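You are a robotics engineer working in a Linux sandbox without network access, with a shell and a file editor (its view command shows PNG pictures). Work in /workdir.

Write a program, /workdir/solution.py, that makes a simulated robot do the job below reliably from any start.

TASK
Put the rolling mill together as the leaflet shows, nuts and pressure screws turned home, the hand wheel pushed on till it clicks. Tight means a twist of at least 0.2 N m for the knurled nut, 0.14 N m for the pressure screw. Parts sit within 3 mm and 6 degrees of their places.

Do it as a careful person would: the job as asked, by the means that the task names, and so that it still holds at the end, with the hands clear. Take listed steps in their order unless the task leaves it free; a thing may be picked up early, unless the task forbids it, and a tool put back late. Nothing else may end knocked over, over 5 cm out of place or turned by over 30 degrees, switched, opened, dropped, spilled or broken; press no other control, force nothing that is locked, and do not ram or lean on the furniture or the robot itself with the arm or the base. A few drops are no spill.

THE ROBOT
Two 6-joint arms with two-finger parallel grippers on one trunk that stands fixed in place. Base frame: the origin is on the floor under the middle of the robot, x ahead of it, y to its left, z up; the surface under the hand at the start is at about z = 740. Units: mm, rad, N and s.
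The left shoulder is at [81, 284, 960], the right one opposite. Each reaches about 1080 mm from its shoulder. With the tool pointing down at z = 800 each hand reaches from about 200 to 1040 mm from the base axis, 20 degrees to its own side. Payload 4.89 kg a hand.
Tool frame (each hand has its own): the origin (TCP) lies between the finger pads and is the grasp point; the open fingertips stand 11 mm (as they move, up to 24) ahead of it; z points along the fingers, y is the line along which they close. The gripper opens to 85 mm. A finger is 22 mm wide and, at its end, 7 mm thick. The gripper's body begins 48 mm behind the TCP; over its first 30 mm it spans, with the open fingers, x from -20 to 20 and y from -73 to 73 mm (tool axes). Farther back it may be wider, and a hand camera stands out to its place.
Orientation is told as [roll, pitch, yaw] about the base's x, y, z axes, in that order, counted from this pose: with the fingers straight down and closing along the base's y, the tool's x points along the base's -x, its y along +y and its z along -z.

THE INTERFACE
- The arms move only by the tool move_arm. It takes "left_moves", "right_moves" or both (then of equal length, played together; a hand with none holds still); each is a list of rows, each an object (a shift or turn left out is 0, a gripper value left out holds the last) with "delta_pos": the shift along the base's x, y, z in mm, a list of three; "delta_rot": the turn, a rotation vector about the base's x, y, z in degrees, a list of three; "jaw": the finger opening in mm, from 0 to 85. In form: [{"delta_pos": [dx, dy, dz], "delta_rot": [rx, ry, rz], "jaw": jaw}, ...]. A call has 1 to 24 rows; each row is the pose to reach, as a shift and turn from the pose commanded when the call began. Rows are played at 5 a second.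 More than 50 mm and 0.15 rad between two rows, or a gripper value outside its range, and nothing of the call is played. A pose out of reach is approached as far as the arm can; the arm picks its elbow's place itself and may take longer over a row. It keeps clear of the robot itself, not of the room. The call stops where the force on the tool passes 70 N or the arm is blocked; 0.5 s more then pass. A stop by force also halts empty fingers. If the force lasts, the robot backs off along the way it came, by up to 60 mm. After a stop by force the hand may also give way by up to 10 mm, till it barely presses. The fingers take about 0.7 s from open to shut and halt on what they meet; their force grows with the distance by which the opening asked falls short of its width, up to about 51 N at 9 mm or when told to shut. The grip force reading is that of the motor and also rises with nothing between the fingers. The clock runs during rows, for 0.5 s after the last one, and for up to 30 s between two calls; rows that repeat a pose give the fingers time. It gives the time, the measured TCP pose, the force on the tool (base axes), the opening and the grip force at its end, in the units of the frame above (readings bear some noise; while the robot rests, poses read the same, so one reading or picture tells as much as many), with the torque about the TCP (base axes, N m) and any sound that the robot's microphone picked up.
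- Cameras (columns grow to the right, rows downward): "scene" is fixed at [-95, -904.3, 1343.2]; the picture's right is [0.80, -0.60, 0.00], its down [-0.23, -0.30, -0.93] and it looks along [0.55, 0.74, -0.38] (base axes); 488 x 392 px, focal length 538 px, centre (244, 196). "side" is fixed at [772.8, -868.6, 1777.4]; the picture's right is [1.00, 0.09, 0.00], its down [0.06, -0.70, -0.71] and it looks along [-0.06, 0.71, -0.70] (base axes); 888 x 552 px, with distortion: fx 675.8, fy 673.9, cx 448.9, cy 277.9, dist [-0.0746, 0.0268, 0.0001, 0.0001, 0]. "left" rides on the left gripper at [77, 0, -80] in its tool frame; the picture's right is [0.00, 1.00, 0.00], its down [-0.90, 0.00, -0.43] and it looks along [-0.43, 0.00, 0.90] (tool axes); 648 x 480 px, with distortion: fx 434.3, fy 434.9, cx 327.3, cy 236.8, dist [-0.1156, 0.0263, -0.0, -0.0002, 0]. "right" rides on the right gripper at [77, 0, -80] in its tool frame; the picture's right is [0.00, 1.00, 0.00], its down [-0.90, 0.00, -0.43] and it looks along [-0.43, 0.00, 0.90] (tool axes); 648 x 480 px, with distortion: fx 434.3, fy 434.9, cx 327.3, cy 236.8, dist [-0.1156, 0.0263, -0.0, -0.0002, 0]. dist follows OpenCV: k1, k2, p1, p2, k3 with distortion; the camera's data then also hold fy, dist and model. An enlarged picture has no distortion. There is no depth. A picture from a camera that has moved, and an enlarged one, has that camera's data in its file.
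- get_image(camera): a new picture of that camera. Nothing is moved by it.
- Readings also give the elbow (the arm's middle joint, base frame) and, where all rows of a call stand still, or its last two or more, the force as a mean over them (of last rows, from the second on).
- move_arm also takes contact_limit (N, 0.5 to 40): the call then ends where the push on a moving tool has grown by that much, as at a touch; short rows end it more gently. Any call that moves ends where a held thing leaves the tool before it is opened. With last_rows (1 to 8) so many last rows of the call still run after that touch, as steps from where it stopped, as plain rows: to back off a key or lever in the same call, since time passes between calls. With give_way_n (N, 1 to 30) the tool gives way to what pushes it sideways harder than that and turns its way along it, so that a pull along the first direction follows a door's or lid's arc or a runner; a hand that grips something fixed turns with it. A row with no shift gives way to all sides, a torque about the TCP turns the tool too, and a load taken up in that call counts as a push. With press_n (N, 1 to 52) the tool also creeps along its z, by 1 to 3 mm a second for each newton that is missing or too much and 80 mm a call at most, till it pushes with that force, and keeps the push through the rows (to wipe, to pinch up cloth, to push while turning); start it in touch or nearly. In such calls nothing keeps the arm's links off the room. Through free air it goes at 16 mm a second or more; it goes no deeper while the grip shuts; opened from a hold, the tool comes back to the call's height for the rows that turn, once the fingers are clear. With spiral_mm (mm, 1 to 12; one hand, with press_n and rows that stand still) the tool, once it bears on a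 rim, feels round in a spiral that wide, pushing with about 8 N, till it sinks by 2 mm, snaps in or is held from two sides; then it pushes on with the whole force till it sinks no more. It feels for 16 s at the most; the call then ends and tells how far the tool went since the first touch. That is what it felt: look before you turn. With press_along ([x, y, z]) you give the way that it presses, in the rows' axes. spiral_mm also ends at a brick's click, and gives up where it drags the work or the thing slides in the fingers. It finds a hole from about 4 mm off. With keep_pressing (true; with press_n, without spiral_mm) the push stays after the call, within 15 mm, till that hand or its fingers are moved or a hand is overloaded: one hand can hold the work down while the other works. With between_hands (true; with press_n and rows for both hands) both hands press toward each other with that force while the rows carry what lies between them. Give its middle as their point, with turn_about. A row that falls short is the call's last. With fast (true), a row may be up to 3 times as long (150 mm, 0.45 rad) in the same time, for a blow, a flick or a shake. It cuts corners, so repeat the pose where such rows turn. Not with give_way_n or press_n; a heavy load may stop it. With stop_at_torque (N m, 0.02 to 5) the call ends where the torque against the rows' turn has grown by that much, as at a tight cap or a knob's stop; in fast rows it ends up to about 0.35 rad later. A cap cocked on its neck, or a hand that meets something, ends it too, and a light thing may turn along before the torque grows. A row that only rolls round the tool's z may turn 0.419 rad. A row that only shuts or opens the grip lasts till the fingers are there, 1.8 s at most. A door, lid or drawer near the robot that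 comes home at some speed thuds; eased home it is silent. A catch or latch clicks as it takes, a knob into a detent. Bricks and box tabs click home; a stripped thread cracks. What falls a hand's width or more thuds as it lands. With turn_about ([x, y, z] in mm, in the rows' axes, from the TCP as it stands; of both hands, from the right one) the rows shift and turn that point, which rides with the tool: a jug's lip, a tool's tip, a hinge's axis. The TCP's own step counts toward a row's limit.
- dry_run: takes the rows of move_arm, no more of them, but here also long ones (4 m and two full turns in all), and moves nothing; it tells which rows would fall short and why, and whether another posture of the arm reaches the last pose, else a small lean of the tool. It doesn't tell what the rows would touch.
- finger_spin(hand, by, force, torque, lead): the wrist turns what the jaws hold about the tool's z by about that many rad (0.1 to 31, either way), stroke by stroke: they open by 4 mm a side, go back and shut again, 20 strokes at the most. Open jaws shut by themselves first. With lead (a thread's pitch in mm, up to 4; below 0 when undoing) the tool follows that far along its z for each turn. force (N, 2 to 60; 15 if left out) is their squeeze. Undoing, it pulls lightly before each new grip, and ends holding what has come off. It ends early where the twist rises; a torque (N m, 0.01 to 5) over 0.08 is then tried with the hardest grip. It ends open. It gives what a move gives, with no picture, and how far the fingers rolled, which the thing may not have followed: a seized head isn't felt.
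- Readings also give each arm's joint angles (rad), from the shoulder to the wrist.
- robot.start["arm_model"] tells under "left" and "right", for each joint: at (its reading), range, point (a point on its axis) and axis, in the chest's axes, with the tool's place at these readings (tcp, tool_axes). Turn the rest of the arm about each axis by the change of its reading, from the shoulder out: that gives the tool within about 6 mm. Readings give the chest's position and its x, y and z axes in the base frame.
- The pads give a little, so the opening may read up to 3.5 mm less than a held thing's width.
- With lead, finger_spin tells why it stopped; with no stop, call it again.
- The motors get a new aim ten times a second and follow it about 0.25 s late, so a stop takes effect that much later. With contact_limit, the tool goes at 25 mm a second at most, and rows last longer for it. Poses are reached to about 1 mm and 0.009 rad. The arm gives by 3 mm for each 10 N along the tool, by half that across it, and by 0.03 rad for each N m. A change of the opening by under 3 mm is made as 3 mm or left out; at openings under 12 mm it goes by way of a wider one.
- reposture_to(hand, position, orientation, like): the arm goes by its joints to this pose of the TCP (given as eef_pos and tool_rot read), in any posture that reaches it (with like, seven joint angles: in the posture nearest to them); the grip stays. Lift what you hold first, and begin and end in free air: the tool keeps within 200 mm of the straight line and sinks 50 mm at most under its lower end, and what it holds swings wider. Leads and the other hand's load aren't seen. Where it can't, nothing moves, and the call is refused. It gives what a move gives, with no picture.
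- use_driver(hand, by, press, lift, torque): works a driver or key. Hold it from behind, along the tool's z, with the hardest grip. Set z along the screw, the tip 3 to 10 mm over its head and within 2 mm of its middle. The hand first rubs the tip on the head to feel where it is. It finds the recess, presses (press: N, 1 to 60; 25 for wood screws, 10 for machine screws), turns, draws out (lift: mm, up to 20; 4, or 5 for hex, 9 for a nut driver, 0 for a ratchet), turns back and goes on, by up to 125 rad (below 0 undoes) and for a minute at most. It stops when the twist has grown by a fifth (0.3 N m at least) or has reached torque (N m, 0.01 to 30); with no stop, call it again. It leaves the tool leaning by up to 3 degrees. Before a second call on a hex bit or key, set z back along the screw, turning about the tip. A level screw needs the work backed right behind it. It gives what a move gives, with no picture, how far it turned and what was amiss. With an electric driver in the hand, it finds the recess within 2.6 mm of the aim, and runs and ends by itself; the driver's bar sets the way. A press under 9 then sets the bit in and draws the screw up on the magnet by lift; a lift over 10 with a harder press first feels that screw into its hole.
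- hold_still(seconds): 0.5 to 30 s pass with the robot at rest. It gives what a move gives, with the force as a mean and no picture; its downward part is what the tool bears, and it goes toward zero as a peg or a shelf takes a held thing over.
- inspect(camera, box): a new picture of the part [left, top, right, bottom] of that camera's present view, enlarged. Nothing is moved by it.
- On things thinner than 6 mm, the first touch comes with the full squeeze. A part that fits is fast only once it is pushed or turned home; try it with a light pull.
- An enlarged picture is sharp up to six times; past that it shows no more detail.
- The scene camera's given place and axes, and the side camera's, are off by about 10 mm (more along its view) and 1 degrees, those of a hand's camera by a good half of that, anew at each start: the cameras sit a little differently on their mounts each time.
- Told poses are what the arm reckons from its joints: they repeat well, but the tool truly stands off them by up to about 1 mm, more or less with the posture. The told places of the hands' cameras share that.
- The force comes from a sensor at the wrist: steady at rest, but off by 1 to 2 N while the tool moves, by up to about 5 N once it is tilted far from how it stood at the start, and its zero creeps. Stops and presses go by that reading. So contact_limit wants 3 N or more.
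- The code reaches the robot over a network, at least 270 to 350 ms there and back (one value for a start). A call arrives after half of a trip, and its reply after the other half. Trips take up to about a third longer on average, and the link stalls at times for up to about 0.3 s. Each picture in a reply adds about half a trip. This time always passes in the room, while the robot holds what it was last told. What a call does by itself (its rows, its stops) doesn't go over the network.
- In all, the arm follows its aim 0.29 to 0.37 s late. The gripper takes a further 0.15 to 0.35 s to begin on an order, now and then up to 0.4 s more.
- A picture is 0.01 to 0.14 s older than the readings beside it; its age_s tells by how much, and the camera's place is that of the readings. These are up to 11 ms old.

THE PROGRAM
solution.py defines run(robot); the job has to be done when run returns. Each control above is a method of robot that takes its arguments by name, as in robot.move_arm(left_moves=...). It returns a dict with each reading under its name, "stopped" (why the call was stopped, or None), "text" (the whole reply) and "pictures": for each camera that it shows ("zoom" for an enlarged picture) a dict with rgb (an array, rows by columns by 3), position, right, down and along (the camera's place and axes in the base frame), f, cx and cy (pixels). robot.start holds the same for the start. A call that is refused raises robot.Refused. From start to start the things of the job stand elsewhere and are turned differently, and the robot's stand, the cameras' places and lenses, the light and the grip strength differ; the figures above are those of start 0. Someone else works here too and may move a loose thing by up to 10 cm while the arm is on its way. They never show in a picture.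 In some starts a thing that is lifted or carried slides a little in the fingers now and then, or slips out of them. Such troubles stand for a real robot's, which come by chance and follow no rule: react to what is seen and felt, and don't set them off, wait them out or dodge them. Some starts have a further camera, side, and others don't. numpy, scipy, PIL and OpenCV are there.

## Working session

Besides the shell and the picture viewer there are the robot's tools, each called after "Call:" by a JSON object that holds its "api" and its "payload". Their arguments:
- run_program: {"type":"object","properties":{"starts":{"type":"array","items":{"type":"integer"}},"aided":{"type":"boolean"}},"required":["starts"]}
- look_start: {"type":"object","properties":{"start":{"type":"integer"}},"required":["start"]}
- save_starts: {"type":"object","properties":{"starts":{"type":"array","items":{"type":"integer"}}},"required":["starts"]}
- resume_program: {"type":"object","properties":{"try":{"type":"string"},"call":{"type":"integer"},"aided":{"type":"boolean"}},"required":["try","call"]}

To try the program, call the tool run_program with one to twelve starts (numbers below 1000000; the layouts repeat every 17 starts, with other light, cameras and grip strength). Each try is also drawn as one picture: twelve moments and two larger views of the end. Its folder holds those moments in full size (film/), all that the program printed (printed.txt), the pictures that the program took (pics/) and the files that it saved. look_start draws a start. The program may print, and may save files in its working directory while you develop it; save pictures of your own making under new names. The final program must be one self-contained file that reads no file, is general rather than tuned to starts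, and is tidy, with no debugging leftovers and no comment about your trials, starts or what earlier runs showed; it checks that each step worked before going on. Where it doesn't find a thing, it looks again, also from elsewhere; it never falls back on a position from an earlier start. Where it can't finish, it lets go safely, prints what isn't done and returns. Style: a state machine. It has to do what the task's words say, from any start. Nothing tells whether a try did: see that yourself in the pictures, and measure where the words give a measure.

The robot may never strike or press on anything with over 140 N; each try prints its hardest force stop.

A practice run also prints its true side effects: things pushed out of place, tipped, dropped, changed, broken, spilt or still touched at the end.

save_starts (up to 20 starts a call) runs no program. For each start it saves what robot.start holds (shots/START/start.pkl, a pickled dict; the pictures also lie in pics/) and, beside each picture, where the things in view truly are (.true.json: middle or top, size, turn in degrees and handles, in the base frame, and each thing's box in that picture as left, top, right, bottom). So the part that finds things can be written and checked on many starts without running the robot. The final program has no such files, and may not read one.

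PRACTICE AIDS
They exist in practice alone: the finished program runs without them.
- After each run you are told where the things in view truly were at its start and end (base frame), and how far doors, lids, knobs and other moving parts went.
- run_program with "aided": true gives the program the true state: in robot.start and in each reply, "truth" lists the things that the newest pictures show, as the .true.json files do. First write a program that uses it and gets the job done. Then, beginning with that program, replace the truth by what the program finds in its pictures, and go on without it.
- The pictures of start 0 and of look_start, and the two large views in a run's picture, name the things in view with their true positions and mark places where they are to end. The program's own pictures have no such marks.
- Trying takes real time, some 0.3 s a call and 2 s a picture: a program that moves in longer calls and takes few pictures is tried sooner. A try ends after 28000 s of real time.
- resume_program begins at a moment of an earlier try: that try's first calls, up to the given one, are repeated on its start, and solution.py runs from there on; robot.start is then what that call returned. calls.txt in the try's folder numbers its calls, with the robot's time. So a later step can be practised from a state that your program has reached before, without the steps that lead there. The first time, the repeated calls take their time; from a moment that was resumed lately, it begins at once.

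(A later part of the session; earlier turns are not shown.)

```bash
cd /workdir && cat src/z_job.py
```

```text
# ---------------------------------------------------------------- the job

TABLE_HEIGHT = 740.0
# The push, in newtons, that ends a careful move.
TOUCH = 5.0
# How often a state may come round for one part.
PATIENCE = 9


class Job:
    """The state machine: each state is a method that returns the next state, or None at the end.

    locate_frame > calibrate_cameras > locate_leaflet > survey, then for each step of the leaflet
    choose > approach > grasp > carry > align > insert > (screw_home) > release > verify, and at last review > finish.
    A part that can't be fitted as it lies goes from grasp to put_down and back to choose.
    verify calls for push_home or regrip where a part is not home yet. Any Trouble leads to recover.
    """

    def __init__(self, robot):
        self.robot = robot
        self.hands = [Hand(robot, side) for side in ("left", "right")]
        self.hand = self.hands[1]
        self.steps = leaflet()
        self.done = {}
        self.visits = Counter()
        self.bench = self.crew = self.step = self.planner = self.plan = self.hold = self.seating = None
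        # The step's part is in the mill or right before it; that part on the map; its thread has come tight.
        self.at_mill, self.fitting, self.tight = False, None, False

    def run(self, state):
        while state:
            state = self.advance(state)

    def advance(self, state):
        self.visits[state] += 1
        if self.visits[state] > PATIENCE:
            return self.give_up
        try:
            return state()
        except (Trouble, self.robot.Refused) as trouble:
            print(f"Setback: {trouble}")
            return self.recover

    @property
    def name(self):
        return self.step.kind.name

    @property
    def way(self):
        return self.bench.frame.place[:3, :3] @ self.step.way

    @property
    def fastened(self):
        if self.step.clicks:
            return any(hand.clicked for hand in self.hands)
        return self.tight or not self.step.thread

    def at_hand(self):
        """The loose parts that would do for the step."""
        return [thing for thing in self.bench.things if thing.loose and thing.kind is self.step.kind]

    def lacking(self):
        """The kinds of which fewer are known than the job has."""
        known = [thing.kind for thing in self.bench.things]
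        wanted = [*HOLDERS, *(step.kind for step in self.steps)]
        return [kind for kind in [*HOLDERS, *PARTS] if known.count(kind) < wanted.count(kind)]

    def loose_kinds(self):
        """What may turn up on the table."""
        lacking = self.lacking()
        packed = [kind for holder in HOLDERS if holder in lacking for kind, _ in holder.contents]
        to_do = [step.kind for step in self.steps if step not in self.done]
        return [kind for kind in [*HOLDERS, *PARTS]
                if kind not in packed and (kind in lacking or kind in to_do and kind.stand is None)]

    def forget(self, thing):
        if thing in self.bench.things:
            self.bench.things.remove(thing)

    # -- getting to know the bench

    def spot_frame(self):
        """Roughly where the frame stands, as the hands see it while they turn on the spot."""
        homes = [hand.aim for hand in self.hands]
        for yaw in (60, -60, 0):
            spot = blue_patch([hand.look() for hand in self.hands], TABLE_HEIGHT)
            if spot is not None:
                return spot
            for hand, home in zip(self.hands, homes):
                hand.glide(moved(home, (0, 0, 0, 0, 0, yaw)))
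        raise Trouble("the frame is not in sight")

    def locate_frame(self):
        spot = self.spot_frame()
        self.bench = Bench(pose(*spot), self.hands)
        self.crew = Crew(self.hands, self.bench)
        for bearing_angle in (30, 0, 60):
            picture = self.crew.view(self.hands[1], spot + 60 * Z, 450, 64, bearing_angle, but=[self.bench.frame])
            seen = picture and blue_patch([picture], TABLE_HEIGHT)
            if seen is not None:
                spot = seen
                places = [shifted(turned, spot) for turned in lying_poses(FRAME, pose())]
                frame = find_large(Sighting(picture, TABLE_HEIGHT), FRAME, places, grid(X, Y, 54, 3))
                note("frame", frame.place[:3, 3], heading(frame.place), frame.score)
                self.bench.frame.place = pose(*frame.place[:2, 3], TABLE_HEIGHT, yaw=heading(frame.place))
                if frame.score > 0.3:
                    return self.calibrate_cameras
        raise Trouble("the frame can't be made out")

    def calibrate_cameras(self):
        frame, swing = self.bench.frame, 9 * self.visits[self.recover]
        for hand in self.hands[::-1]:
            views = []
            for jaw, elevation, bearing_angle in ((85, 50, 0), (55, 62, 65), (28, 78, 0), (45, 62, -65)):
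                picture = self.crew.view(hand, frame.centre - 25 * Z, 330, elevation, bearing_angle + swing, jaw, [frame])
                if picture:
                    views.append((picture, hand.opening))
            if len(views) < 3:
                raise Trouble(f"the {hand.side} camera has too few views of the frame")
            mount, place, support = calibrate(hand, views, frame.place)
            note("calibrated", hand.side, place[:3, 3], heading(place), support)
            if support < 0.45:
                raise Trouble(f"the {hand.side} camera's views of the frame don't agree")
            hand.mount, frame.place = mount, place
        return self.locate_leaflet

    def locate_leaflet(self):
        """The leaflet stands behind the frame, where the hands have to keep clear of it."""
        frame = self.bench.frame
        places = [frame.place @ pose(x=190, yaw=yaw) for yaw in np.arange(-21, 22, 1.5)]
        for elevation, bearing_angle in ((56, 0), (44, -30), (44, 30)):
            picture = self.crew.glance(apply(frame.place, (200, 0, 60)), 540, elevation, bearing_angle, self.bench.things)
            seen = picture and find_large(Sighting(picture, self.bench.level, [frame]), LEAFLET, places, grid(X, Y, 240, 4))
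            if seen and seen.score > 0.4:
                note("leaflet", (inverse(frame.place) @ seen.place)[:3, 3], heading(seen.place), seen.score)
                self.bench.leaflet.place = pose(*seen.place[:2, 3], self.bench.level, yaw=heading(seen.place))
                break
        return self.survey

    def look_over(self, spot, elevation=64, bearing_angle=0, upright=True):
        picture = self.crew.glance(np.r_[spot[:2], self.bench.level + 10], 340, elevation, bearing_angle)
        return self.crew.refresh(picture, self.loose_kinds(), upright) if picture else []

    def survey(self):
        odd = [spot for point in apply(self.bench.frame.place, SURVEY) for spot in self.look_over(point)]
        note("lacking", [kind.name for kind in self.lacking()], np.round(odd).tolist())
        for spot, bearing_angle in itertools.product(odd[:6], (35, -35)):
            if self.lacking():
                self.look_over(spot, 70, bearing_angle)
        return self.next_step

    # -- one part after the other

    def next_step(self):
        self.step = next((step for step in self.steps if step not in self.done), None)
        self.plan, self.at_mill, self.fitting, self.tight = None, False, None, False
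        self.visits = Counter({self.review: self.visits[self.review]})
        return self.choose if self.step else self.review

    def choose(self):
        things = [self.fitting] if self.fitting else self.at_hand()
        if not things:
            return self.search
        self.planner = Planner(self.bench, self.step, 2.0 * max(0, self.visits[self.recover] - 1))
        self.plan = self.planner.plan(things)
        if self.plan is None:
            raise Trouble(f"no way is found to take the {self.name}")
        self.hand = self.plan.hand
        return self.approach

    def approach(self):
        """Stand off from the part and see where it lies now."""
        hand, thing, _, pick, _ = self.plan
        self.crew.travel(hand, pick.tool @ pose(z=-STAND_OFF), pick.opening)
        seen = self.crew.sighting(hand.look()).locate(thing.kind, thing.place, thing)
        tool = seen.place @ inverse(thing.place) @ pick.tool
        note("seen", seen.score, difference(pick.tool, tool))
        if seen.score < 0.35:
            raise Trouble(f"the {thing.kind.name} is not where it was")
        thing.place = seen.place
        self.plan = self.plan._replace(pick=pick._replace(tool=tool))
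        return self.grasp if np.linalg.norm(difference(pick.tool, tool)) < 7 else self.choose

    def grasp(self):
        hand, thing, grip, pick, goal = self.plan
        if hand.glide(pick.tool, 10, contact_limit=TOUCH):
            raise Trouble(f"the fingers met something over the {thing.kind.name}")
        hand.set_jaw(0)
        if not grip.width - 4.5 < hand.opening < max(grip.width + 4, pick.opening - 10):
            raise Trouble(f"the fingers missed the {thing.kind.name}")
        thing.place = pick.tool @ inverse(grip.tool)
        yaws = np.linspace(0, -pick.skew, abs(pick.skew) // 7 + 1)
        self.hold = Hold(hand, thing.kind.shape, [thing.turned(yaw) for yaw in yaws])
        thing.place = hand.tool @ self.hold.place
        self.forget(thing)
        self.at_mill, self.fitting = False, None
        if hand.glide(raised(hand.aim, 40), 15):
            raise Trouble(f"the {thing.kind.name} did not come up")
        return self.carry if goal is None else self.put_down

    def put_down(self):
        hand, thing, grip, _, goal = self.plan
        self.crew.travel(hand, raised(goal @ inverse(self.hold.place), 40), load=self.hold)
        self.hold.follow(hand.look())
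        hand.glide(raised(goal @ inverse(self.hold.place), 25), 10, contact_limit=TOUCH)
        hand.glide(raised(goal @ inverse(self.hold.place), -3), 5, contact_limit=TOUCH)
        if not self.hold.lasts or (hand.tool @ self.hold.place)[2, 3] > goal[2, 3] + 6:
            raise Trouble(f"the {thing.kind.name} did not reach the table")
        hand.set_jaw(max(grip.width, self.hold.width) + 14)
        self.hold, thing.place = None, goal
        self.bench.things.append(thing)
        hand.glide(hand.aim @ pose(z=-STAND_OFF))
        return self.choose

    def carry(self):
        self.seating = self.planner.seating(self.hand, self.hold.place, self.plan.grip.width, 0.7)
        if self.seating is None:
            raise Trouble(f"the {self.name} can't be fitted as it is held")
        self.crew.travel(self.hand, shifted(self.seating.tool, -(self.step.entry + 10) * self.way), load=self.hold)
        self.at_mill = True
        return self.align

    def line_up(self, back, tolerance):
        """Bring the part on the line to its seat, as the camera sees both. Returns False if that needs a new plan."""
        for _ in range(3):
            picture = self.hand.look()
            if self.hold.follow(picture) > 2.5:
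                return False
            part = picture.tool @ self.hold.place
            frame = self.crew.frame_in(picture, (self.hold.shape, part))
            seat = pose(*apply(frame, self.step.seat[:3, 3]), yaw=heading(frame)) @ self.seating.turn
            self.seating = self.seating._replace(tool=seat @ inverse(self.hold.place))
            error = difference(part, shifted(seat, -back * self.way))
            note("error", error)
            if self.hand.joints(shifted(self.seating.tool, -(self.step.entry + 7) * self.way)) is None:
                return False
            if np.linalg.norm(np.cross(error[:3], self.way)) < tolerance and np.linalg.norm(error[3:]) < 1:
                break
            self.draw_near(back)
        return True

    def draw_near(self, back):
        if self.hand.glide(shifted(self.seating.tool, -back * self.way), 10, contact_limit=TOUCH):
            raise Trouble(f"the {self.name} was stopped before its seat")

    def align(self):
        if not self.line_up(self.step.entry + 10, 1.5):
            return self.withdraw
        self.draw_near(self.step.rim + 5)
        return self.insert if self.line_up(self.step.rim + 5, 0.6) else self.withdraw

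    def short_of_seat(self):
        return difference(self.hand.tool, self.seating.tool)[:3] @ self.way

    def slide_in(self):
        """Move the part along its way till it meets something. Returns whether it has found its guide."""
        self.hand.glide(shifted(self.seating.tool, (-self.seating.drop or 2) * self.way), 5, contact_limit=TOUCH + 2)
        note("short", self.short_of_seat())
        if not self.hold.lasts:
            raise Trouble(f"the {self.name} left the fingers")
        return self.short_of_seat() < self.step.guided

    def insert(self):
        for hand in self.hands:
            hand.clicked = False
        if not self.slide_in():
            self.hand.press(self.way, [12], spiral_mm=4)
            self.seating = self.seating._replace(tool=shifted(self.hand.aim, self.short_of_seat() * self.way))
            if not self.slide_in():
                raise Trouble(f"the {self.name} does not go in")
        part = self.hold.place
        centred = angle_between(part[:3, 2], -Z) < 3 and np.linalg.norm(part[:2, 3]) < 1.5
        return self.screw_home if self.step.thread and centred else self.release

    def screw_home(self):
        self.hold = None
        self.tight = any(self.hand.spin(31, self.step.thread) for _ in range(5))
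        note("short", self.short_of_seat())
        if self.tight and self.short_of_seat() > 3:
            self.tight = False
            self.hand.spin(-7, self.step.thread)
        return self.release

    def release(self):
        self.hand.set_jaw(self.plan.grip.width + 8)
        self.hold = None
        if self.hand.glide(self.step.leaving(self.hand.aim)):
            raise Trouble(f"the hand was stopped as it left the {self.name}")
        return self.verify

    def verify(self):
        """See how the part sits, and choose what is still to be done to it."""
        self.forget(self.fitting)
        short = self.crew.find_in_seat(self.step, self.hand)
        if short is None:
            self.at_mill, self.fitting, self.tight = False, None, False
            raise Trouble(f"the {self.name} is not in its seat")
        home = short < HOME and self.fastened
        place = shifted(self.bench.frame.place @ self.step.seat, -(0 if home else short) * self.way)
        self.fitting = Thing(self.step.kind, place, loose=False)
        self.bench.things.append(self.fitting)
        if home:
            self.done[self.step] = self.fitting
            return self.next_step
        if self.step.thread:
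            return self.regrip
        return self.push_home if self.visits[self.push_home] < 3 and self.planner.push(self.fitting) else self.choose

    def regrip(self):
        """Take a threaded part that stands on its thread from straight above."""
        turning = self.planner.turning()
        if turning is None:
            raise Trouble(f"no hand can turn the {self.name}")
        self.hand, grip, self.seating = turning
        self.plan = self.plan._replace(hand=self.hand, grip=grip)
        short = difference(self.fitting.place, self.bench.frame.place @ self.step.seat)[:3] @ self.way
        self.crew.travel(self.hand, raised(self.seating.tool, self.step.entry + 10), grip.width + 8)
        frame = self.crew.frame_in(self.hand.look(), (self.step.kind.shape, self.fitting.place))
        error = apply(frame, self.step.seat[:3, 3]) - apply(self.bench.frame.place, self.step.seat[:3, 3])
        self.seating = self.seating._replace(tool=shifted(self.seating.tool, error))
        self.draw_near(short)
        return self.screw_home

    def push_home(self):
        """Push the part into its seat with the fingertips."""
        self.hand, push = self.planner.push(self.fitting)
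        self.crew.travel(self.hand, push.tool @ pose(z=-30), 13)
        if self.hand.glide(push.tool, 10, contact_limit=TOUCH):
            raise Trouble(f"the fingers met something before the {self.name}")
        self.hand.glide(shifted(push.tool, 12 * self.way), 4, contact_limit=TOUCH)
        self.hand.press(self.way, (20, 35, 44, 52) if self.step.clicks else (15,))
        self.hand.glide(push.tool, 10)
        self.hand.glide(push.tool @ pose(z=-30))
        return self.verify

    # -- when something goes wrong

    def recover(self):
        if self.hold and self.hold.lasts:
            return self.withdraw if self.at_mill else self.put_back
        self.let_go()
        if self.step is None:
            return self.finish if self.done else self.locate_frame
        if self.at_mill:
            return self.verify
        if self.plan:
            self.forget(self.plan.thing)
        return self.search

    def let_go(self):
        """Open fingers that pinch something, and lift any hand that is close to things."""
        self.hold = None
        for hand in self.hands:
            if hand.opening > 3 and hand.squeeze > 15:
                hand.set_jaw(hand.opening + 10)
            if self.bench and self.bench.room(hand, hand.angles, max(hand.opening, 0)) < 25:
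                hand.glide(raised(hand.aim, 60), 10, contact_limit=2 * TOUCH)

    def withdraw(self):
        """Back the part out, to set it in anew or, where that keeps failing, to take it anew."""
        if self.hand.glide(shifted(self.hand.aim, min(0, self.short_of_seat() - self.step.entry - 10) * self.way), 10):
            raise Trouble(f"the {self.name} did not come out")
        self.at_mill = False
        return self.carry if self.visits[self.withdraw] % 3 else self.put_back

    def put_back(self):
        hand, thing, grip, *_ = self.plan
        goal = self.planner.put_aside(hand, thing, grip) if self.visits[self.put_back] % 2 else None
        self.plan = self.plan._replace(goal=thing.place if goal is None else goal)
        return self.put_down

    def search(self):
        """Look for what is lost: first where it was and under the hand, then all over the bench, from three sides."""
        leads = [self.plan.thing.centre, self.hand.tool[:3, 3]] if self.plan else []
        self.plan = None
        for elevation, bearing_angle in ((64, 0), (54, 60), (54, -60)):
            for spot in [*leads, *apply(self.bench.frame.place, SURVEY)]:
                odd = self.look_over(spot, elevation, bearing_angle, upright=False)
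                note("lacking", [kind.name for kind in self.lacking()], np.round(odd).tolist())
                if not self.lacking():
                    return self.choose
            if self.at_hand():
                return self.choose
        raise Trouble(f"no {self.name} is in sight")

    # -- the end

    def review(self):
        """Look once more at the last parts, which nothing holds down."""
        for step in self.steps[-4:-1]:
            self.forget(self.done[step])
            short = self.crew.find_in_seat(step, self.hand)
            if short is None or short > HOME:
                del self.done[step]
                self.next_step()
                self.planner, self.at_mill = Planner(self.bench, step), True
                return self.verify
            self.bench.things.append(self.done[step])
        return self.finish

    def give_up(self):
        """Set down what is held, as safely as that can still be done."""
        self.visits.clear()
        if self.hold and self.hold.lasts:
            with contextlib.suppress(Trouble, self.robot.Refused):
                if self.at_mill:
                    self.withdraw()
                self.put_back()()
        with contextlib.suppress(self.robot.Refused):
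            if self.hold and self.hold.lasts:
                height = self.bench.height(self.hold.shape, self.hand.tool @ self.hold.place)
                self.hand.glide(raised(self.hand.aim, -height - 3), 5, contact_limit=TOUCH)
            self.let_go()
        return self.finish

    def finish(self):
        for hand in self.hands if self.crew else ():
            with contextlib.suppress(Trouble, self.robot.Refused):
                self.crew.park(hand)
        left = [step.kind.name for step in self.steps if step not in self.done]
        print("Not done: " + ", ".join(left) if left else "The rolling mill is put together.")
        return None


def run(robot):
    job = Job(robot)
    job.run(job.locate_frame)
```

```bash
cd /workdir && cat src/h_crew.py && cat src/f_search.py
```

```text
# ---------------------------------------------------------------- moving about and looking

# Spots, in the frame's coordinates, round which the cameras see all of the bench.
SURVEY = [(-120, 420, 0), (130, 420, 0), (130, 200, 0), (-130, 200, 0),
          (-130, -40, 0), (130, -40, 0), (130, -350, 0), (-120, -350, 0)]
FRAME_PLAY = (1.2, 1.2, 1.2, 0.12, 0.12, 0.2)
# A part that is seen so near to its seat, in mm, is home.
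HOME = 2.2


class Hold:
    """A part in the fingers, as the hand's camera sees it. `place` is in the tool's frame."""

    SLIDE = (3, 0.5, 3, 1, 5, 2)

    def __init__(self, hand, shape, places):
        """Begin with a part that is gripped but still rests, near one of some places."""
        self.hand, self.shape, self.width = hand, shape, hand.opening
        picture = hand.look()
        place, support = max((settle(picture, shape, place) for place in places), key=lambda pair: pair[1])
        self.place = inverse(picture.tool) @ (place if support > 0.35 else places[0])
        self.misfit = inverse(self.place) @ self.fit(picture, self.place)[0]
        note("held", support, difference(places[0], place), difference(self.place, self.place @ self.misfit))

    @property
    def lasts(self):
        return abs(self.hand.opening - self.width) < 4

    def fit(self, picture, place):
        found, support = settle(picture, self.shape, picture.tool @ place, self.SLIDE, (3, 2, 1.2, 0.7, 0.5),
                                axes=picture.tool)
        return inverse(picture.tool) @ found, support

    def follow(self, picture):
        """Note how the part has slid. Returns how much, in mm or degrees."""
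        expected = self.place @ self.misfit
        seen, support = self.fit(picture, expected)
        shifts = grid(picture.tool[:3, 0], picture.tool[:3, 2], 14, 1)
        pad = fingertip(self.width) - 8
        swung = [picture.tool @ pose(z=pad, pitch=angle) @ pose(z=-pad) @ expected for angle in range(-24, 25, 6)]
        rough = sorted((best_shift(picture, self.shape, place, shifts, blockers=()) for place in swung),
                       key=lambda pair: -pair[0])
        for _, place in rough[:3]:
            other, other_support = self.fit(picture, inverse(picture.tool) @ place)
            if other_support > support + 0.06:
                seen, support = other, other_support
        change = difference(expected, seen)
        slide = max(np.linalg.norm(change[:3]), 0.6 * np.linalg.norm(change[3:]))
        note("hold", support, change)
        if support < 0.35 or slide < 0.7:
            return 0.0
        self.place = seen @ inverse(self.misfit)
        return slide


class Crew:
    """Both arms as they move over the bench and keep its map up to date."""

    def __init__(self, hands, bench):
        self.hands, self.bench = hands, bench

    def drive(self, hand, target, jaw=None, load=None):
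        """Take a clear way to a pose. Returns whether there was one."""
        cramped = jaw is not None and jaw > hand.opening + 3 and self.bench.room(hand, hand.angles, jaw) < 8
        path = self.bench.route(hand, target, hand.opening if cramped else max(jaw or 0, hand.opening), load)
        if path is None:
            return False
        stop = hand.follow(path, jaw=None if cramped else jaw)
        if stop:
            raise Trouble(f"the {hand.side} arm was stopped on its way: {stop}")
        if cramped:
            hand.set_jaw(jaw)
        return True

    def park(self, hand):
        if np.linalg.norm(difference(hand.tool, hand.parking)) > 10 and not self.drive(hand, hand.parking):
            raise Trouble(f"the {hand.side} arm has no clear way back")

    def travel(self, hand, target, jaw=None, load=None):
        self.park(self.bench.other(hand))
        if not self.drive(hand, target, jaw, load):
            raise Trouble(f"the {hand.side} arm has no clear way")

    def view(self, hand, point, distance, elevation, bearing_angle, jaw=85, but=()):
        """A picture of a point from about the wished direction, or None."""
        self.park(self.bench.other(hand))
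        for tool in itertools.islice(self.bench.viewpoints(hand, point, distance, elevation, bearing_angle, but), 8):
            if self.drive(hand, tool, jaw):
                return hand.look()
        return None

    def nearer_first(self, point):
        return sorted(self.hands, key=lambda hand: np.linalg.norm(point - hand.base - hand.sign * 60 * Y))

    def glance(self, point, distance, elevation=64, bearing_angle=0, but=()):
        """A picture of a point from either hand, or None."""
        pictures = (self.view(hand, point, distance, elevation, bearing_angle, but=but) for hand in self.nearer_first(point))
        return next((picture for picture in pictures if picture), None)

    def examine(self, kind, place, hand):
        """Pictures of a thing, first from where most of it shows, with a given hand if that can be done."""
        centre, shape, solids = apply(place, kind.shape.centre), kind.shape, self.bench.solids()

        def shown(direction):
            eye = apply(pose(*centre, yaw=direction[1]) @ pose(pitch=90 + direction[0]), -250 * Z)
            points = apply(place, shape.points[shape.visible(apply(inverse(place), eye))])
            hidden = [other.hides(apply(inverse(at), points), apply(inverse(at), eye)) for other, at in solids]
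            return 1 - np.any(hidden, 0).mean() - abs(direction[1]) / 900

        directions = sorted(itertools.product((56, 44), range(-100, 101, 25)), key=shown, reverse=True)
        while directions:
            best = directions[0]
            directions = [direction for direction in directions if abs(direction[1] - best[1]) > 40]
            picture = (self.view(hand, centre, 230, *best, but=self.bench.things)
                       or self.glance(centre, 260, *best, self.bench.things))
            if picture:
                yield picture

    def frame_in(self, picture, part):
        """The frame's place as one picture shows it, which is free of the arm's own small errors there."""
        frame = self.bench.frame
        blockers = [*self.bench.solids([frame]), part]
        place, support = settle(picture, FRAME.shape, frame.place, FRAME_PLAY, (2.5, 1.5, 1, 0.7), blockers)
        return place if support > 0.3 else frame.place

    def find_in_seat(self, step, hand):
        """How far short of its seat a part that is not on the map stands, or None where it is not seen there."""
        kind, best = step.kind, (0.0, None)
        spread = np.r_[0.4 + 3 * np.abs(step.way), 1, 1, 8 if step.thread else 1]
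        for picture in itertools.islice(self.examine(kind, self.bench.frame.place @ step.seat, hand), 3):
            frame = self.frame_in(picture, (kind.shape, self.bench.frame.place @ step.seat))
            sighting, seat, way = self.sighting(picture), frame @ step.seat, frame[:3, :3] @ step.way
            for back in np.arange(0, step.rim + 1, 4):
                for yaw in (0, 12, 24) if kind is SCREW else (0,):
                    seen = sighting.judge(kind, shifted(seat, -back * way) @ pose(yaw=yaw), spread)
                    best = max(best, (seen.score, difference(seen.place, seat)[:3] @ way), key=lambda pair: pair[0])
                if best[0] > 0.65 and abs(best[1]) < HOME:
                    break
            note("seat", *best)
            if best[0] > 0.45 and abs(best[1]) < HOME:
                break
        return best[1] if best[0] > 0.36 else None

    def sighting(self, picture):
        top = picture.silhouette(GREEN_TOP, self.bench.frame.place)
        return Sighting(picture, self.bench.level, self.bench.things, ~top)

    def refresh(self, picture, kinds, upright=True):
        """Drop what a picture shows to be gone and add what is new. Returns the spots that stay unexplained."""
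        sighting = self.sighting(picture)
        for thing in [thing for thing in self.bench.things if thing.loose]:
            shown, match = sighting.colour_match(thing.kind, thing.place, thing)
            if shown < 0.6:
                continue
            seen = sighting.judge(thing.kind, thing.place, but=thing)
            if seen.score > SURE and (seen.score > thing.score - 0.1 or thing.kind.rivals):
                thing.place, thing.score = seen.place, seen.score
                sighting.account_for(thing)
            elif seen.score < 0.3 and match < 0.55:
                self.bench.things.remove(thing)
                del sighting.masks[thing]
        found, spots = sighting.discover(kinds, upright)
        self.bench.things += found
        return spots


# ---------------------------------------------------------------- finding things


def with_contents(holder):
    """A holder and what comes in it, as one shape."""
    prisms = [prism.placed(place) for kind, place in holder.contents for prism in kind.shape.prisms]
    return Shape([*holder.shape.prisms, *prisms], spacing=2.5)


LOOKS = {kind: with_contents(kind) if kind.contents else kind.shape for kind in [FRAME, LEAFLET, *HOLDERS, *PARTS]}


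def best_shift(picture, shape, place, shifts, painted=None, blockers=None):
    """Of many shifts of a shape, the one with most of its edges (and its colour) in the picture: score and place."""
    into = inverse(picture.camera)
    if blockers is None:
        index, normals = picture.facing_edges(shape, into @ place)
    else:
        index, _, normals = picture.outline(shape, into @ place, blockers)
    if len(index) < 12:
        return 0.0, place
    count = 90
    chosen = np.linspace(0, len(index) - 1, count).astype(int)
    bins = np.round(np.arctan2(*normals[chosen].T[::-1]) / np.pi * DIRECTIONS).astype(int) % DIRECTIONS
    points = apply(into @ place, np.vstack([shape.points[index[chosen]], shape.core[:30]])).astype(np.float32)
    x, y = picture.bent(*(points.T[:, None] + (into[:3, :3] @ shifts.T).astype(np.float32)[:, :, None]))
    rows, columns = picture.rgb.shape[:2]
    inside = (x > 0) & (x < columns - 1) & (y > 0) & (y < rows - 1)
    at = ((y + 0.5).astype(np.int32) * columns + (x + 0.5).astype(np.int32)) * inside
    scores = (picture.edge_maps.take(at[:, :count] + bins * rows * columns) * inside[:, :count]).mean(1)
    if painted is not None:
        scores *= (painted.take(at[:, count:]) * inside[:, count:]).mean(1)
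    best = np.argmax(scores)
    return scores[best], shifted(place, shifts[best])


def grid(first, second, reach, stride):
    """Shifts within a disc in the plane of two directions."""
    steps = np.arange(-(reach // stride), reach // stride + 1) * stride
    return np.array([a * first + b * second for a in steps for b in steps if np.hypot(a, b) <= reach])


def lying_poses(kind, rest):
    """A kind on one of its resting faces, turned in all ways that look different."""
    if kind.spin is not None and abs(rest[2, :3] @ kind.spin) > 0.99:
        return [rest]
    span = 360 / sum((rest @ twin @ inverse(rest))[2, 2] > 0.9999 for twin in kind.twins)
    count = int(span / min(12.0, 280 / LOOKS[kind].radius)) + 1
    return [pose(yaw=yaw) @ rest for yaw in np.linspace(0, span, count, endpoint=False)]


def guesses(picture, kind, rest, region, level):
    """The likeliest places of a thing that lies on the table with its middle in a region of the picture."""
    shape = LOOKS[kind]
    rows, columns = np.nonzero(grown(region, 2))
    stride = max(2, int(np.sqrt(len(rows) / 500)) + 1)
    keep = (rows % stride == 0) & (columns % stride == 0)
    if not keep.any():
        return []
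    spots = picture.on_level(np.c_[columns[keep], rows[keep]], level + apply(rest, shape.centre)[2])
    middle = np.median(spots, 0)
    places = [shifted(turned, middle - apply(turned, shape.centre)) for turned in lying_poses(kind, rest)]
    if min(picture.silhouette(shape, place).sum() for place in places[::len(places) // 3 + 1]) > 2.5 * region.sum():
        return []
    painted = cv2.GaussianBlur(np.isin(picture.paints, kind.colours).astype(np.float32), (0, 0), 1.5)
    found = [best_shift(picture, shape, place, spots - middle, painted) for place in places]
    return sorted(found, key=lambda pair: -pair[0])[:3]


LYING = (5, 5, 0.6, 0.3, 0.3, 8)
UNSURE = (8, 8, 8, 1, 1, 5)


def settle(picture, shape, place, spread=LYING, reaches=(4, 3, 2, 1.2, 0.7), blockers=(), axes=np.eye(4)):
    """Fit the place of a thing to a picture. Returns it and the share of its edges that show there."""
    pivot = axes.copy()
    pivot[:3, 3] = apply(place, shape.centre)
    camera, local = inverse(picture.camera) @ pivot, inverse(pivot) @ place
    x, support, _ = fit_edges([(picture, shape, blockers)], lambda x: [camera @ twist(x) @ local], spread, reaches)
    return pivot @ twist(x) @ local, support[0]


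SURE = 0.5


class Sighting:
    """Judges guesses at what a picture shows, given the things that are already accounted for."""

    def __init__(self, picture, level, things=(), backdrop=None):
        self.picture, self.level = picture, level
        self.backdrop = masked(picture, picture.blockers, 3) | (False if backdrop is None else backdrop)
        self.masks = {}
        for thing in things:
            self.account_for(thing)

    def account_for(self, thing):
        self.masks[thing] = self.picture.silhouette(thing.kind.shape, thing.place, 4)

    def explained(self, but=None):
        return np.any([self.backdrop, *(mask for thing, mask in self.masks.items() if thing is not but)], 0)

    def blockers(self, but=None):
        return [(thing.kind.shape, thing.place) for thing, mask in self.masks.items() if thing is not but and mask.any()]

    def colour_match(self, kind, place, but=None):
        """The share of a thing that should show at a place, and the share of that which has its colour."""
        points = apply(inverse(self.picture.camera) @ place, LOOKS[kind].core)
        shown = self.picture.shows(points, self.blockers(but))
        if not shown.any():
            return 0.0, 0.0
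        x, y = np.round(self.picture.pixels(points[shown])).astype(int).T
        return shown.mean(), np.isin(self.picture.paints[y, x], kind.colours).mean()

    def right_way_round(self, kind, place, but):
        """The place of a thing, or one of its rivals if the thing's own hue fills that outline clearly better."""
        shown, hues = ~self.explained(but), self.picture.tints[..., :2]
        covered = self.picture.silhouette(kind.shape, place) & shown
        if covered.sum() < 200:
            return place
        own = np.median(hues[covered], 0)
        votes = np.sign(hues @ own - 0.45 * own @ own) * shown
        best, most = place, votes[covered].sum()
        for turn in kind.rivals:
            count = votes[self.picture.silhouette(kind.shape, place @ turn)].sum()
            if count > most + 0.025 * covered.sum():
                best, most = place @ turn, count
        return best

    def judge(self, kind, place, spread=LYING, but=None):
        """The thing fitted near a place, with a score from 0 to 1 for how well it explains the picture there."""
        place, support = settle(self.picture, LOOKS[kind], place, spread, blockers=self.blockers(but))
        if kind.rivals and spread is LYING:
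            place = self.right_way_round(kind, place, but)
            place, support = settle(self.picture, LOOKS[kind], place, spread, blockers=self.blockers(but))
        shown, match = self.colour_match(kind, place, but)
        covered = self.picture.silhouette(LOOKS[kind], place)
        ring = grown(covered, 6) & ~grown(covered, 3)
        spill = (np.isin(self.picture.paints, kind.colours) & ~self.explained(but))[ring].sum() / max(ring.sum(), 1)
        return Thing(kind, place, score=support * min(1.0, 1.1 * match) * (1 - 0.8 * spill) * min(1.0, 0.35 + shown))

    def locate(self, kind, place, but=None):
        """The thing that best fits the picture within a few millimetres of a place."""
        starts = [place, best_shift(self.picture, kind.shape, place, grid(X, Y, 10, 1), None, self.blockers(but))[1]]
        if kind.stand is not None:
            starts += [place @ pose(x=x) for x in (3, -3)] + [place @ pose(yaw=yaw) for yaw in (12, -12) if kind is SCREW]
        return max((self.judge(kind, start, but=but) for start in starts), key=lambda thing: thing.score)

    def is_free(self, thing):
        """Whether no known thing takes up its room, but for the holder that it comes in."""
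        others = (other for other in self.masks if thing.kind not in dict(other.kind.contents))
        return not any(thing.overlaps(other) for other in others)

    def in_holders(self, kinds):
        """Things of these kinds that stand in the holders and are not accounted for."""
        found = []
        for holder in list(self.masks):
            for kind, slot in holder.kind.contents:
                place = holder.place @ slot
                if kind in kinds and self.is_free(Thing(kind, place)) and (thing := self.locate(kind, place)).score > 0.4:
                    self.account_for(thing)
                    found.append(thing)
        return found

    def identify(self, kinds, patch, upright=False, spread=LYING):
        """The thing that best explains a patch of the picture, or None."""
        rough = []
        for kind in kinds:
            painted = patch & np.isin(self.picture.paints, kind.colours)
            rests = kind.rests if kind.stand is None else [kind.stand, *kind.rests]
            for rest in rests[:1] if upright else rests:
                if painted.sum() > 0.15 * patch.sum():
                    found = guesses(self.picture, kind, rest, painted, self.level)
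                    rough += [(score, kind, place) for score, place in found]
        rough.sort(key=lambda entry: -entry[0])
        things = [self.judge(kind, place, spread) for score, kind, place in rough[:8] if score > 0.6 * rough[0][0]]
        return max(things, key=lambda thing: thing.score, default=None)

    def discover(self, kinds, upright):
        """Things of these kinds among what is not accounted for, and the spots that stay unexplained."""
        eye = self.picture.camera[:3, 3]
        least = 200 * (self.picture.focal[0] / max(eye[2] - self.level, 150)) ** 2 * 0.6
        found, spots = self.in_holders(kinds), []
        queue = patches((self.picture.paints != GREEN) & ~self.explained(), least)
        while queue:
            patch = queue.pop(0)
            thing = self.identify(kinds, patch, upright)
            if thing is None or thing.score < SURE or not self.is_free(thing):
                spots.append(self.picture.on_level(np.argwhere(patch).mean(0)[::-1], self.level + 10)[0])
                continue
            new = [Thing(kind, thing.place @ place, score=thing.score) for kind, place in thing.kind.contents]
            thing.loose = not new
            for one in [thing, *new]:
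                self.account_for(one)
                found.append(one)
            queue += [rest for rest in patches(patch & ~self.explained(), least) if rest.sum() < 0.9 * patch.sum()]
        return found, spots


def patches(mask, least):
    """The connected parts of a mask that have at least so many pixels, the largest first."""
    count, labels, stats, _ = cv2.connectedComponentsWithStats(grown(grown(mask, -2), 2).astype(np.uint8))
    order = 1 + np.argsort(-stats[1:count, cv2.CC_STAT_AREA])
    return [labels == label for label in order if stats[label, cv2.CC_STAT_AREA] >= least]


def masked(picture, solids, margin):
    mask = np.zeros(picture.rgb.shape[:2], bool)
    for shape, place in solids:
        mask |= picture.silhouette(shape, place)
    return grown(mask, margin)


def blue_patch(pictures, level):
    """The middle of the largest blue patch in any of the pictures, or None."""
    found = [(patch.sum(), picture.on_level(np.argwhere(patch).mean(0)[::-1], level + 50)[0] - 50 * Z)
             for picture in pictures for patch in patches(picture.paints == BLUE, 2500)]
    return max(found, key=lambda pair: pair[0])[1] if found else None


def find_large(sighting, kind, places, shifts):
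    """A thing that fills much of a picture, at one of some places after one of some shifts."""
    painted = np.isin(sighting.picture.paints, kind.colours).astype(np.float32)
    found = [best_shift(sighting.picture, kind.shape, place, shifts, painted) for place in places]
    found.sort(key=lambda pair: -pair[0])
    return max((sighting.judge(kind, place, UNSURE) for _, place in found[:6]), key=lambda thing: thing.score)


def calibrate(hand, views, place):
    """Find how a hand's camera sits, from (picture, opening) views of the frame and of its own fingers.

    Returns the mount, the frame's place, and the share of the frame's edges that fit.
    """
    pictures = [picture for picture, _ in views]
    sightings = []
    for picture in pictures:
        near = best_shift(picture, FRAME.shape, place, grid(X, Y, 26, 2), blockers=())[1]
        sightings.append(inverse(picture.camera) @ settle(picture, FRAME.shape, near, UNSURE, (6, 5, 4, 3, 2, 1))[0])

    def standing(x):
        return moved(place, np.r_[x[:3], 0, 0, x[3]])

    def disagreement(x):
        gaps = [difference(picture.camera @ twist(x[4:]) @ seen, standing(x)) * (1, 1, 0.5, 4, 4, 4)
                for picture, seen in zip(pictures, sightings)]
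        return np.concatenate([*gaps, x / (50, 50, 10, 20, 8, 8, 8, 1, 1, 1)])

    x = least_squares(disagreement, np.zeros(10), loss="soft_l1").x
    place, rough = standing(x), hand.mount @ twist(x[4:])

    def mounted(x):
        lens = np.array([[1 + x[6], 0, x[7], 0], [0, 1 + x[6], x[8], 0], [0, 0, 1, 0], [0, 0, 0, 1]])
        return rough @ twist(x[:6]) @ lens

    pads = [np.diag([1, side, 1, 1.0]) @ pose(0, opening / 2, fingertip(opening))
            for _, opening in views for side in (1, -1)]
    sights = []
    for picture in pictures:
        picture.mount = rough
        bare = copy.copy(picture)
        bare.blockers = []
        sights = [*sights, (bare, PAD, ()), (bare, PAD, ())]
    sights += [(picture, FRAME.shape, ()) for picture in pictures]

    def places(x):
        back, errors = inverse(mounted(x[4:13])), x[13:].reshape(-1, 6)
        return [back @ pad for pad in pads] + [back @ inverse(picture.tool @ twist(error)) @ standing(x)
                                               for picture, error in zip(pictures, errors)]

    spread = [2, 2, 2, 0.5, 2, 2, 3, 0.4, 0.4, 0.4, 0.01, 0.004, 0.004] + [0.4, 0.4, 0.4, 0.05, 0.05, 0.05] * len(views)
    x, support, _ = fit_edges(sights, places, spread, (2.5, 2, 1.5, 1, 0.7, 0.5, 0.4))
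    return mounted(x[4:13]), standing(x), np.median(support[len(pads):])
```

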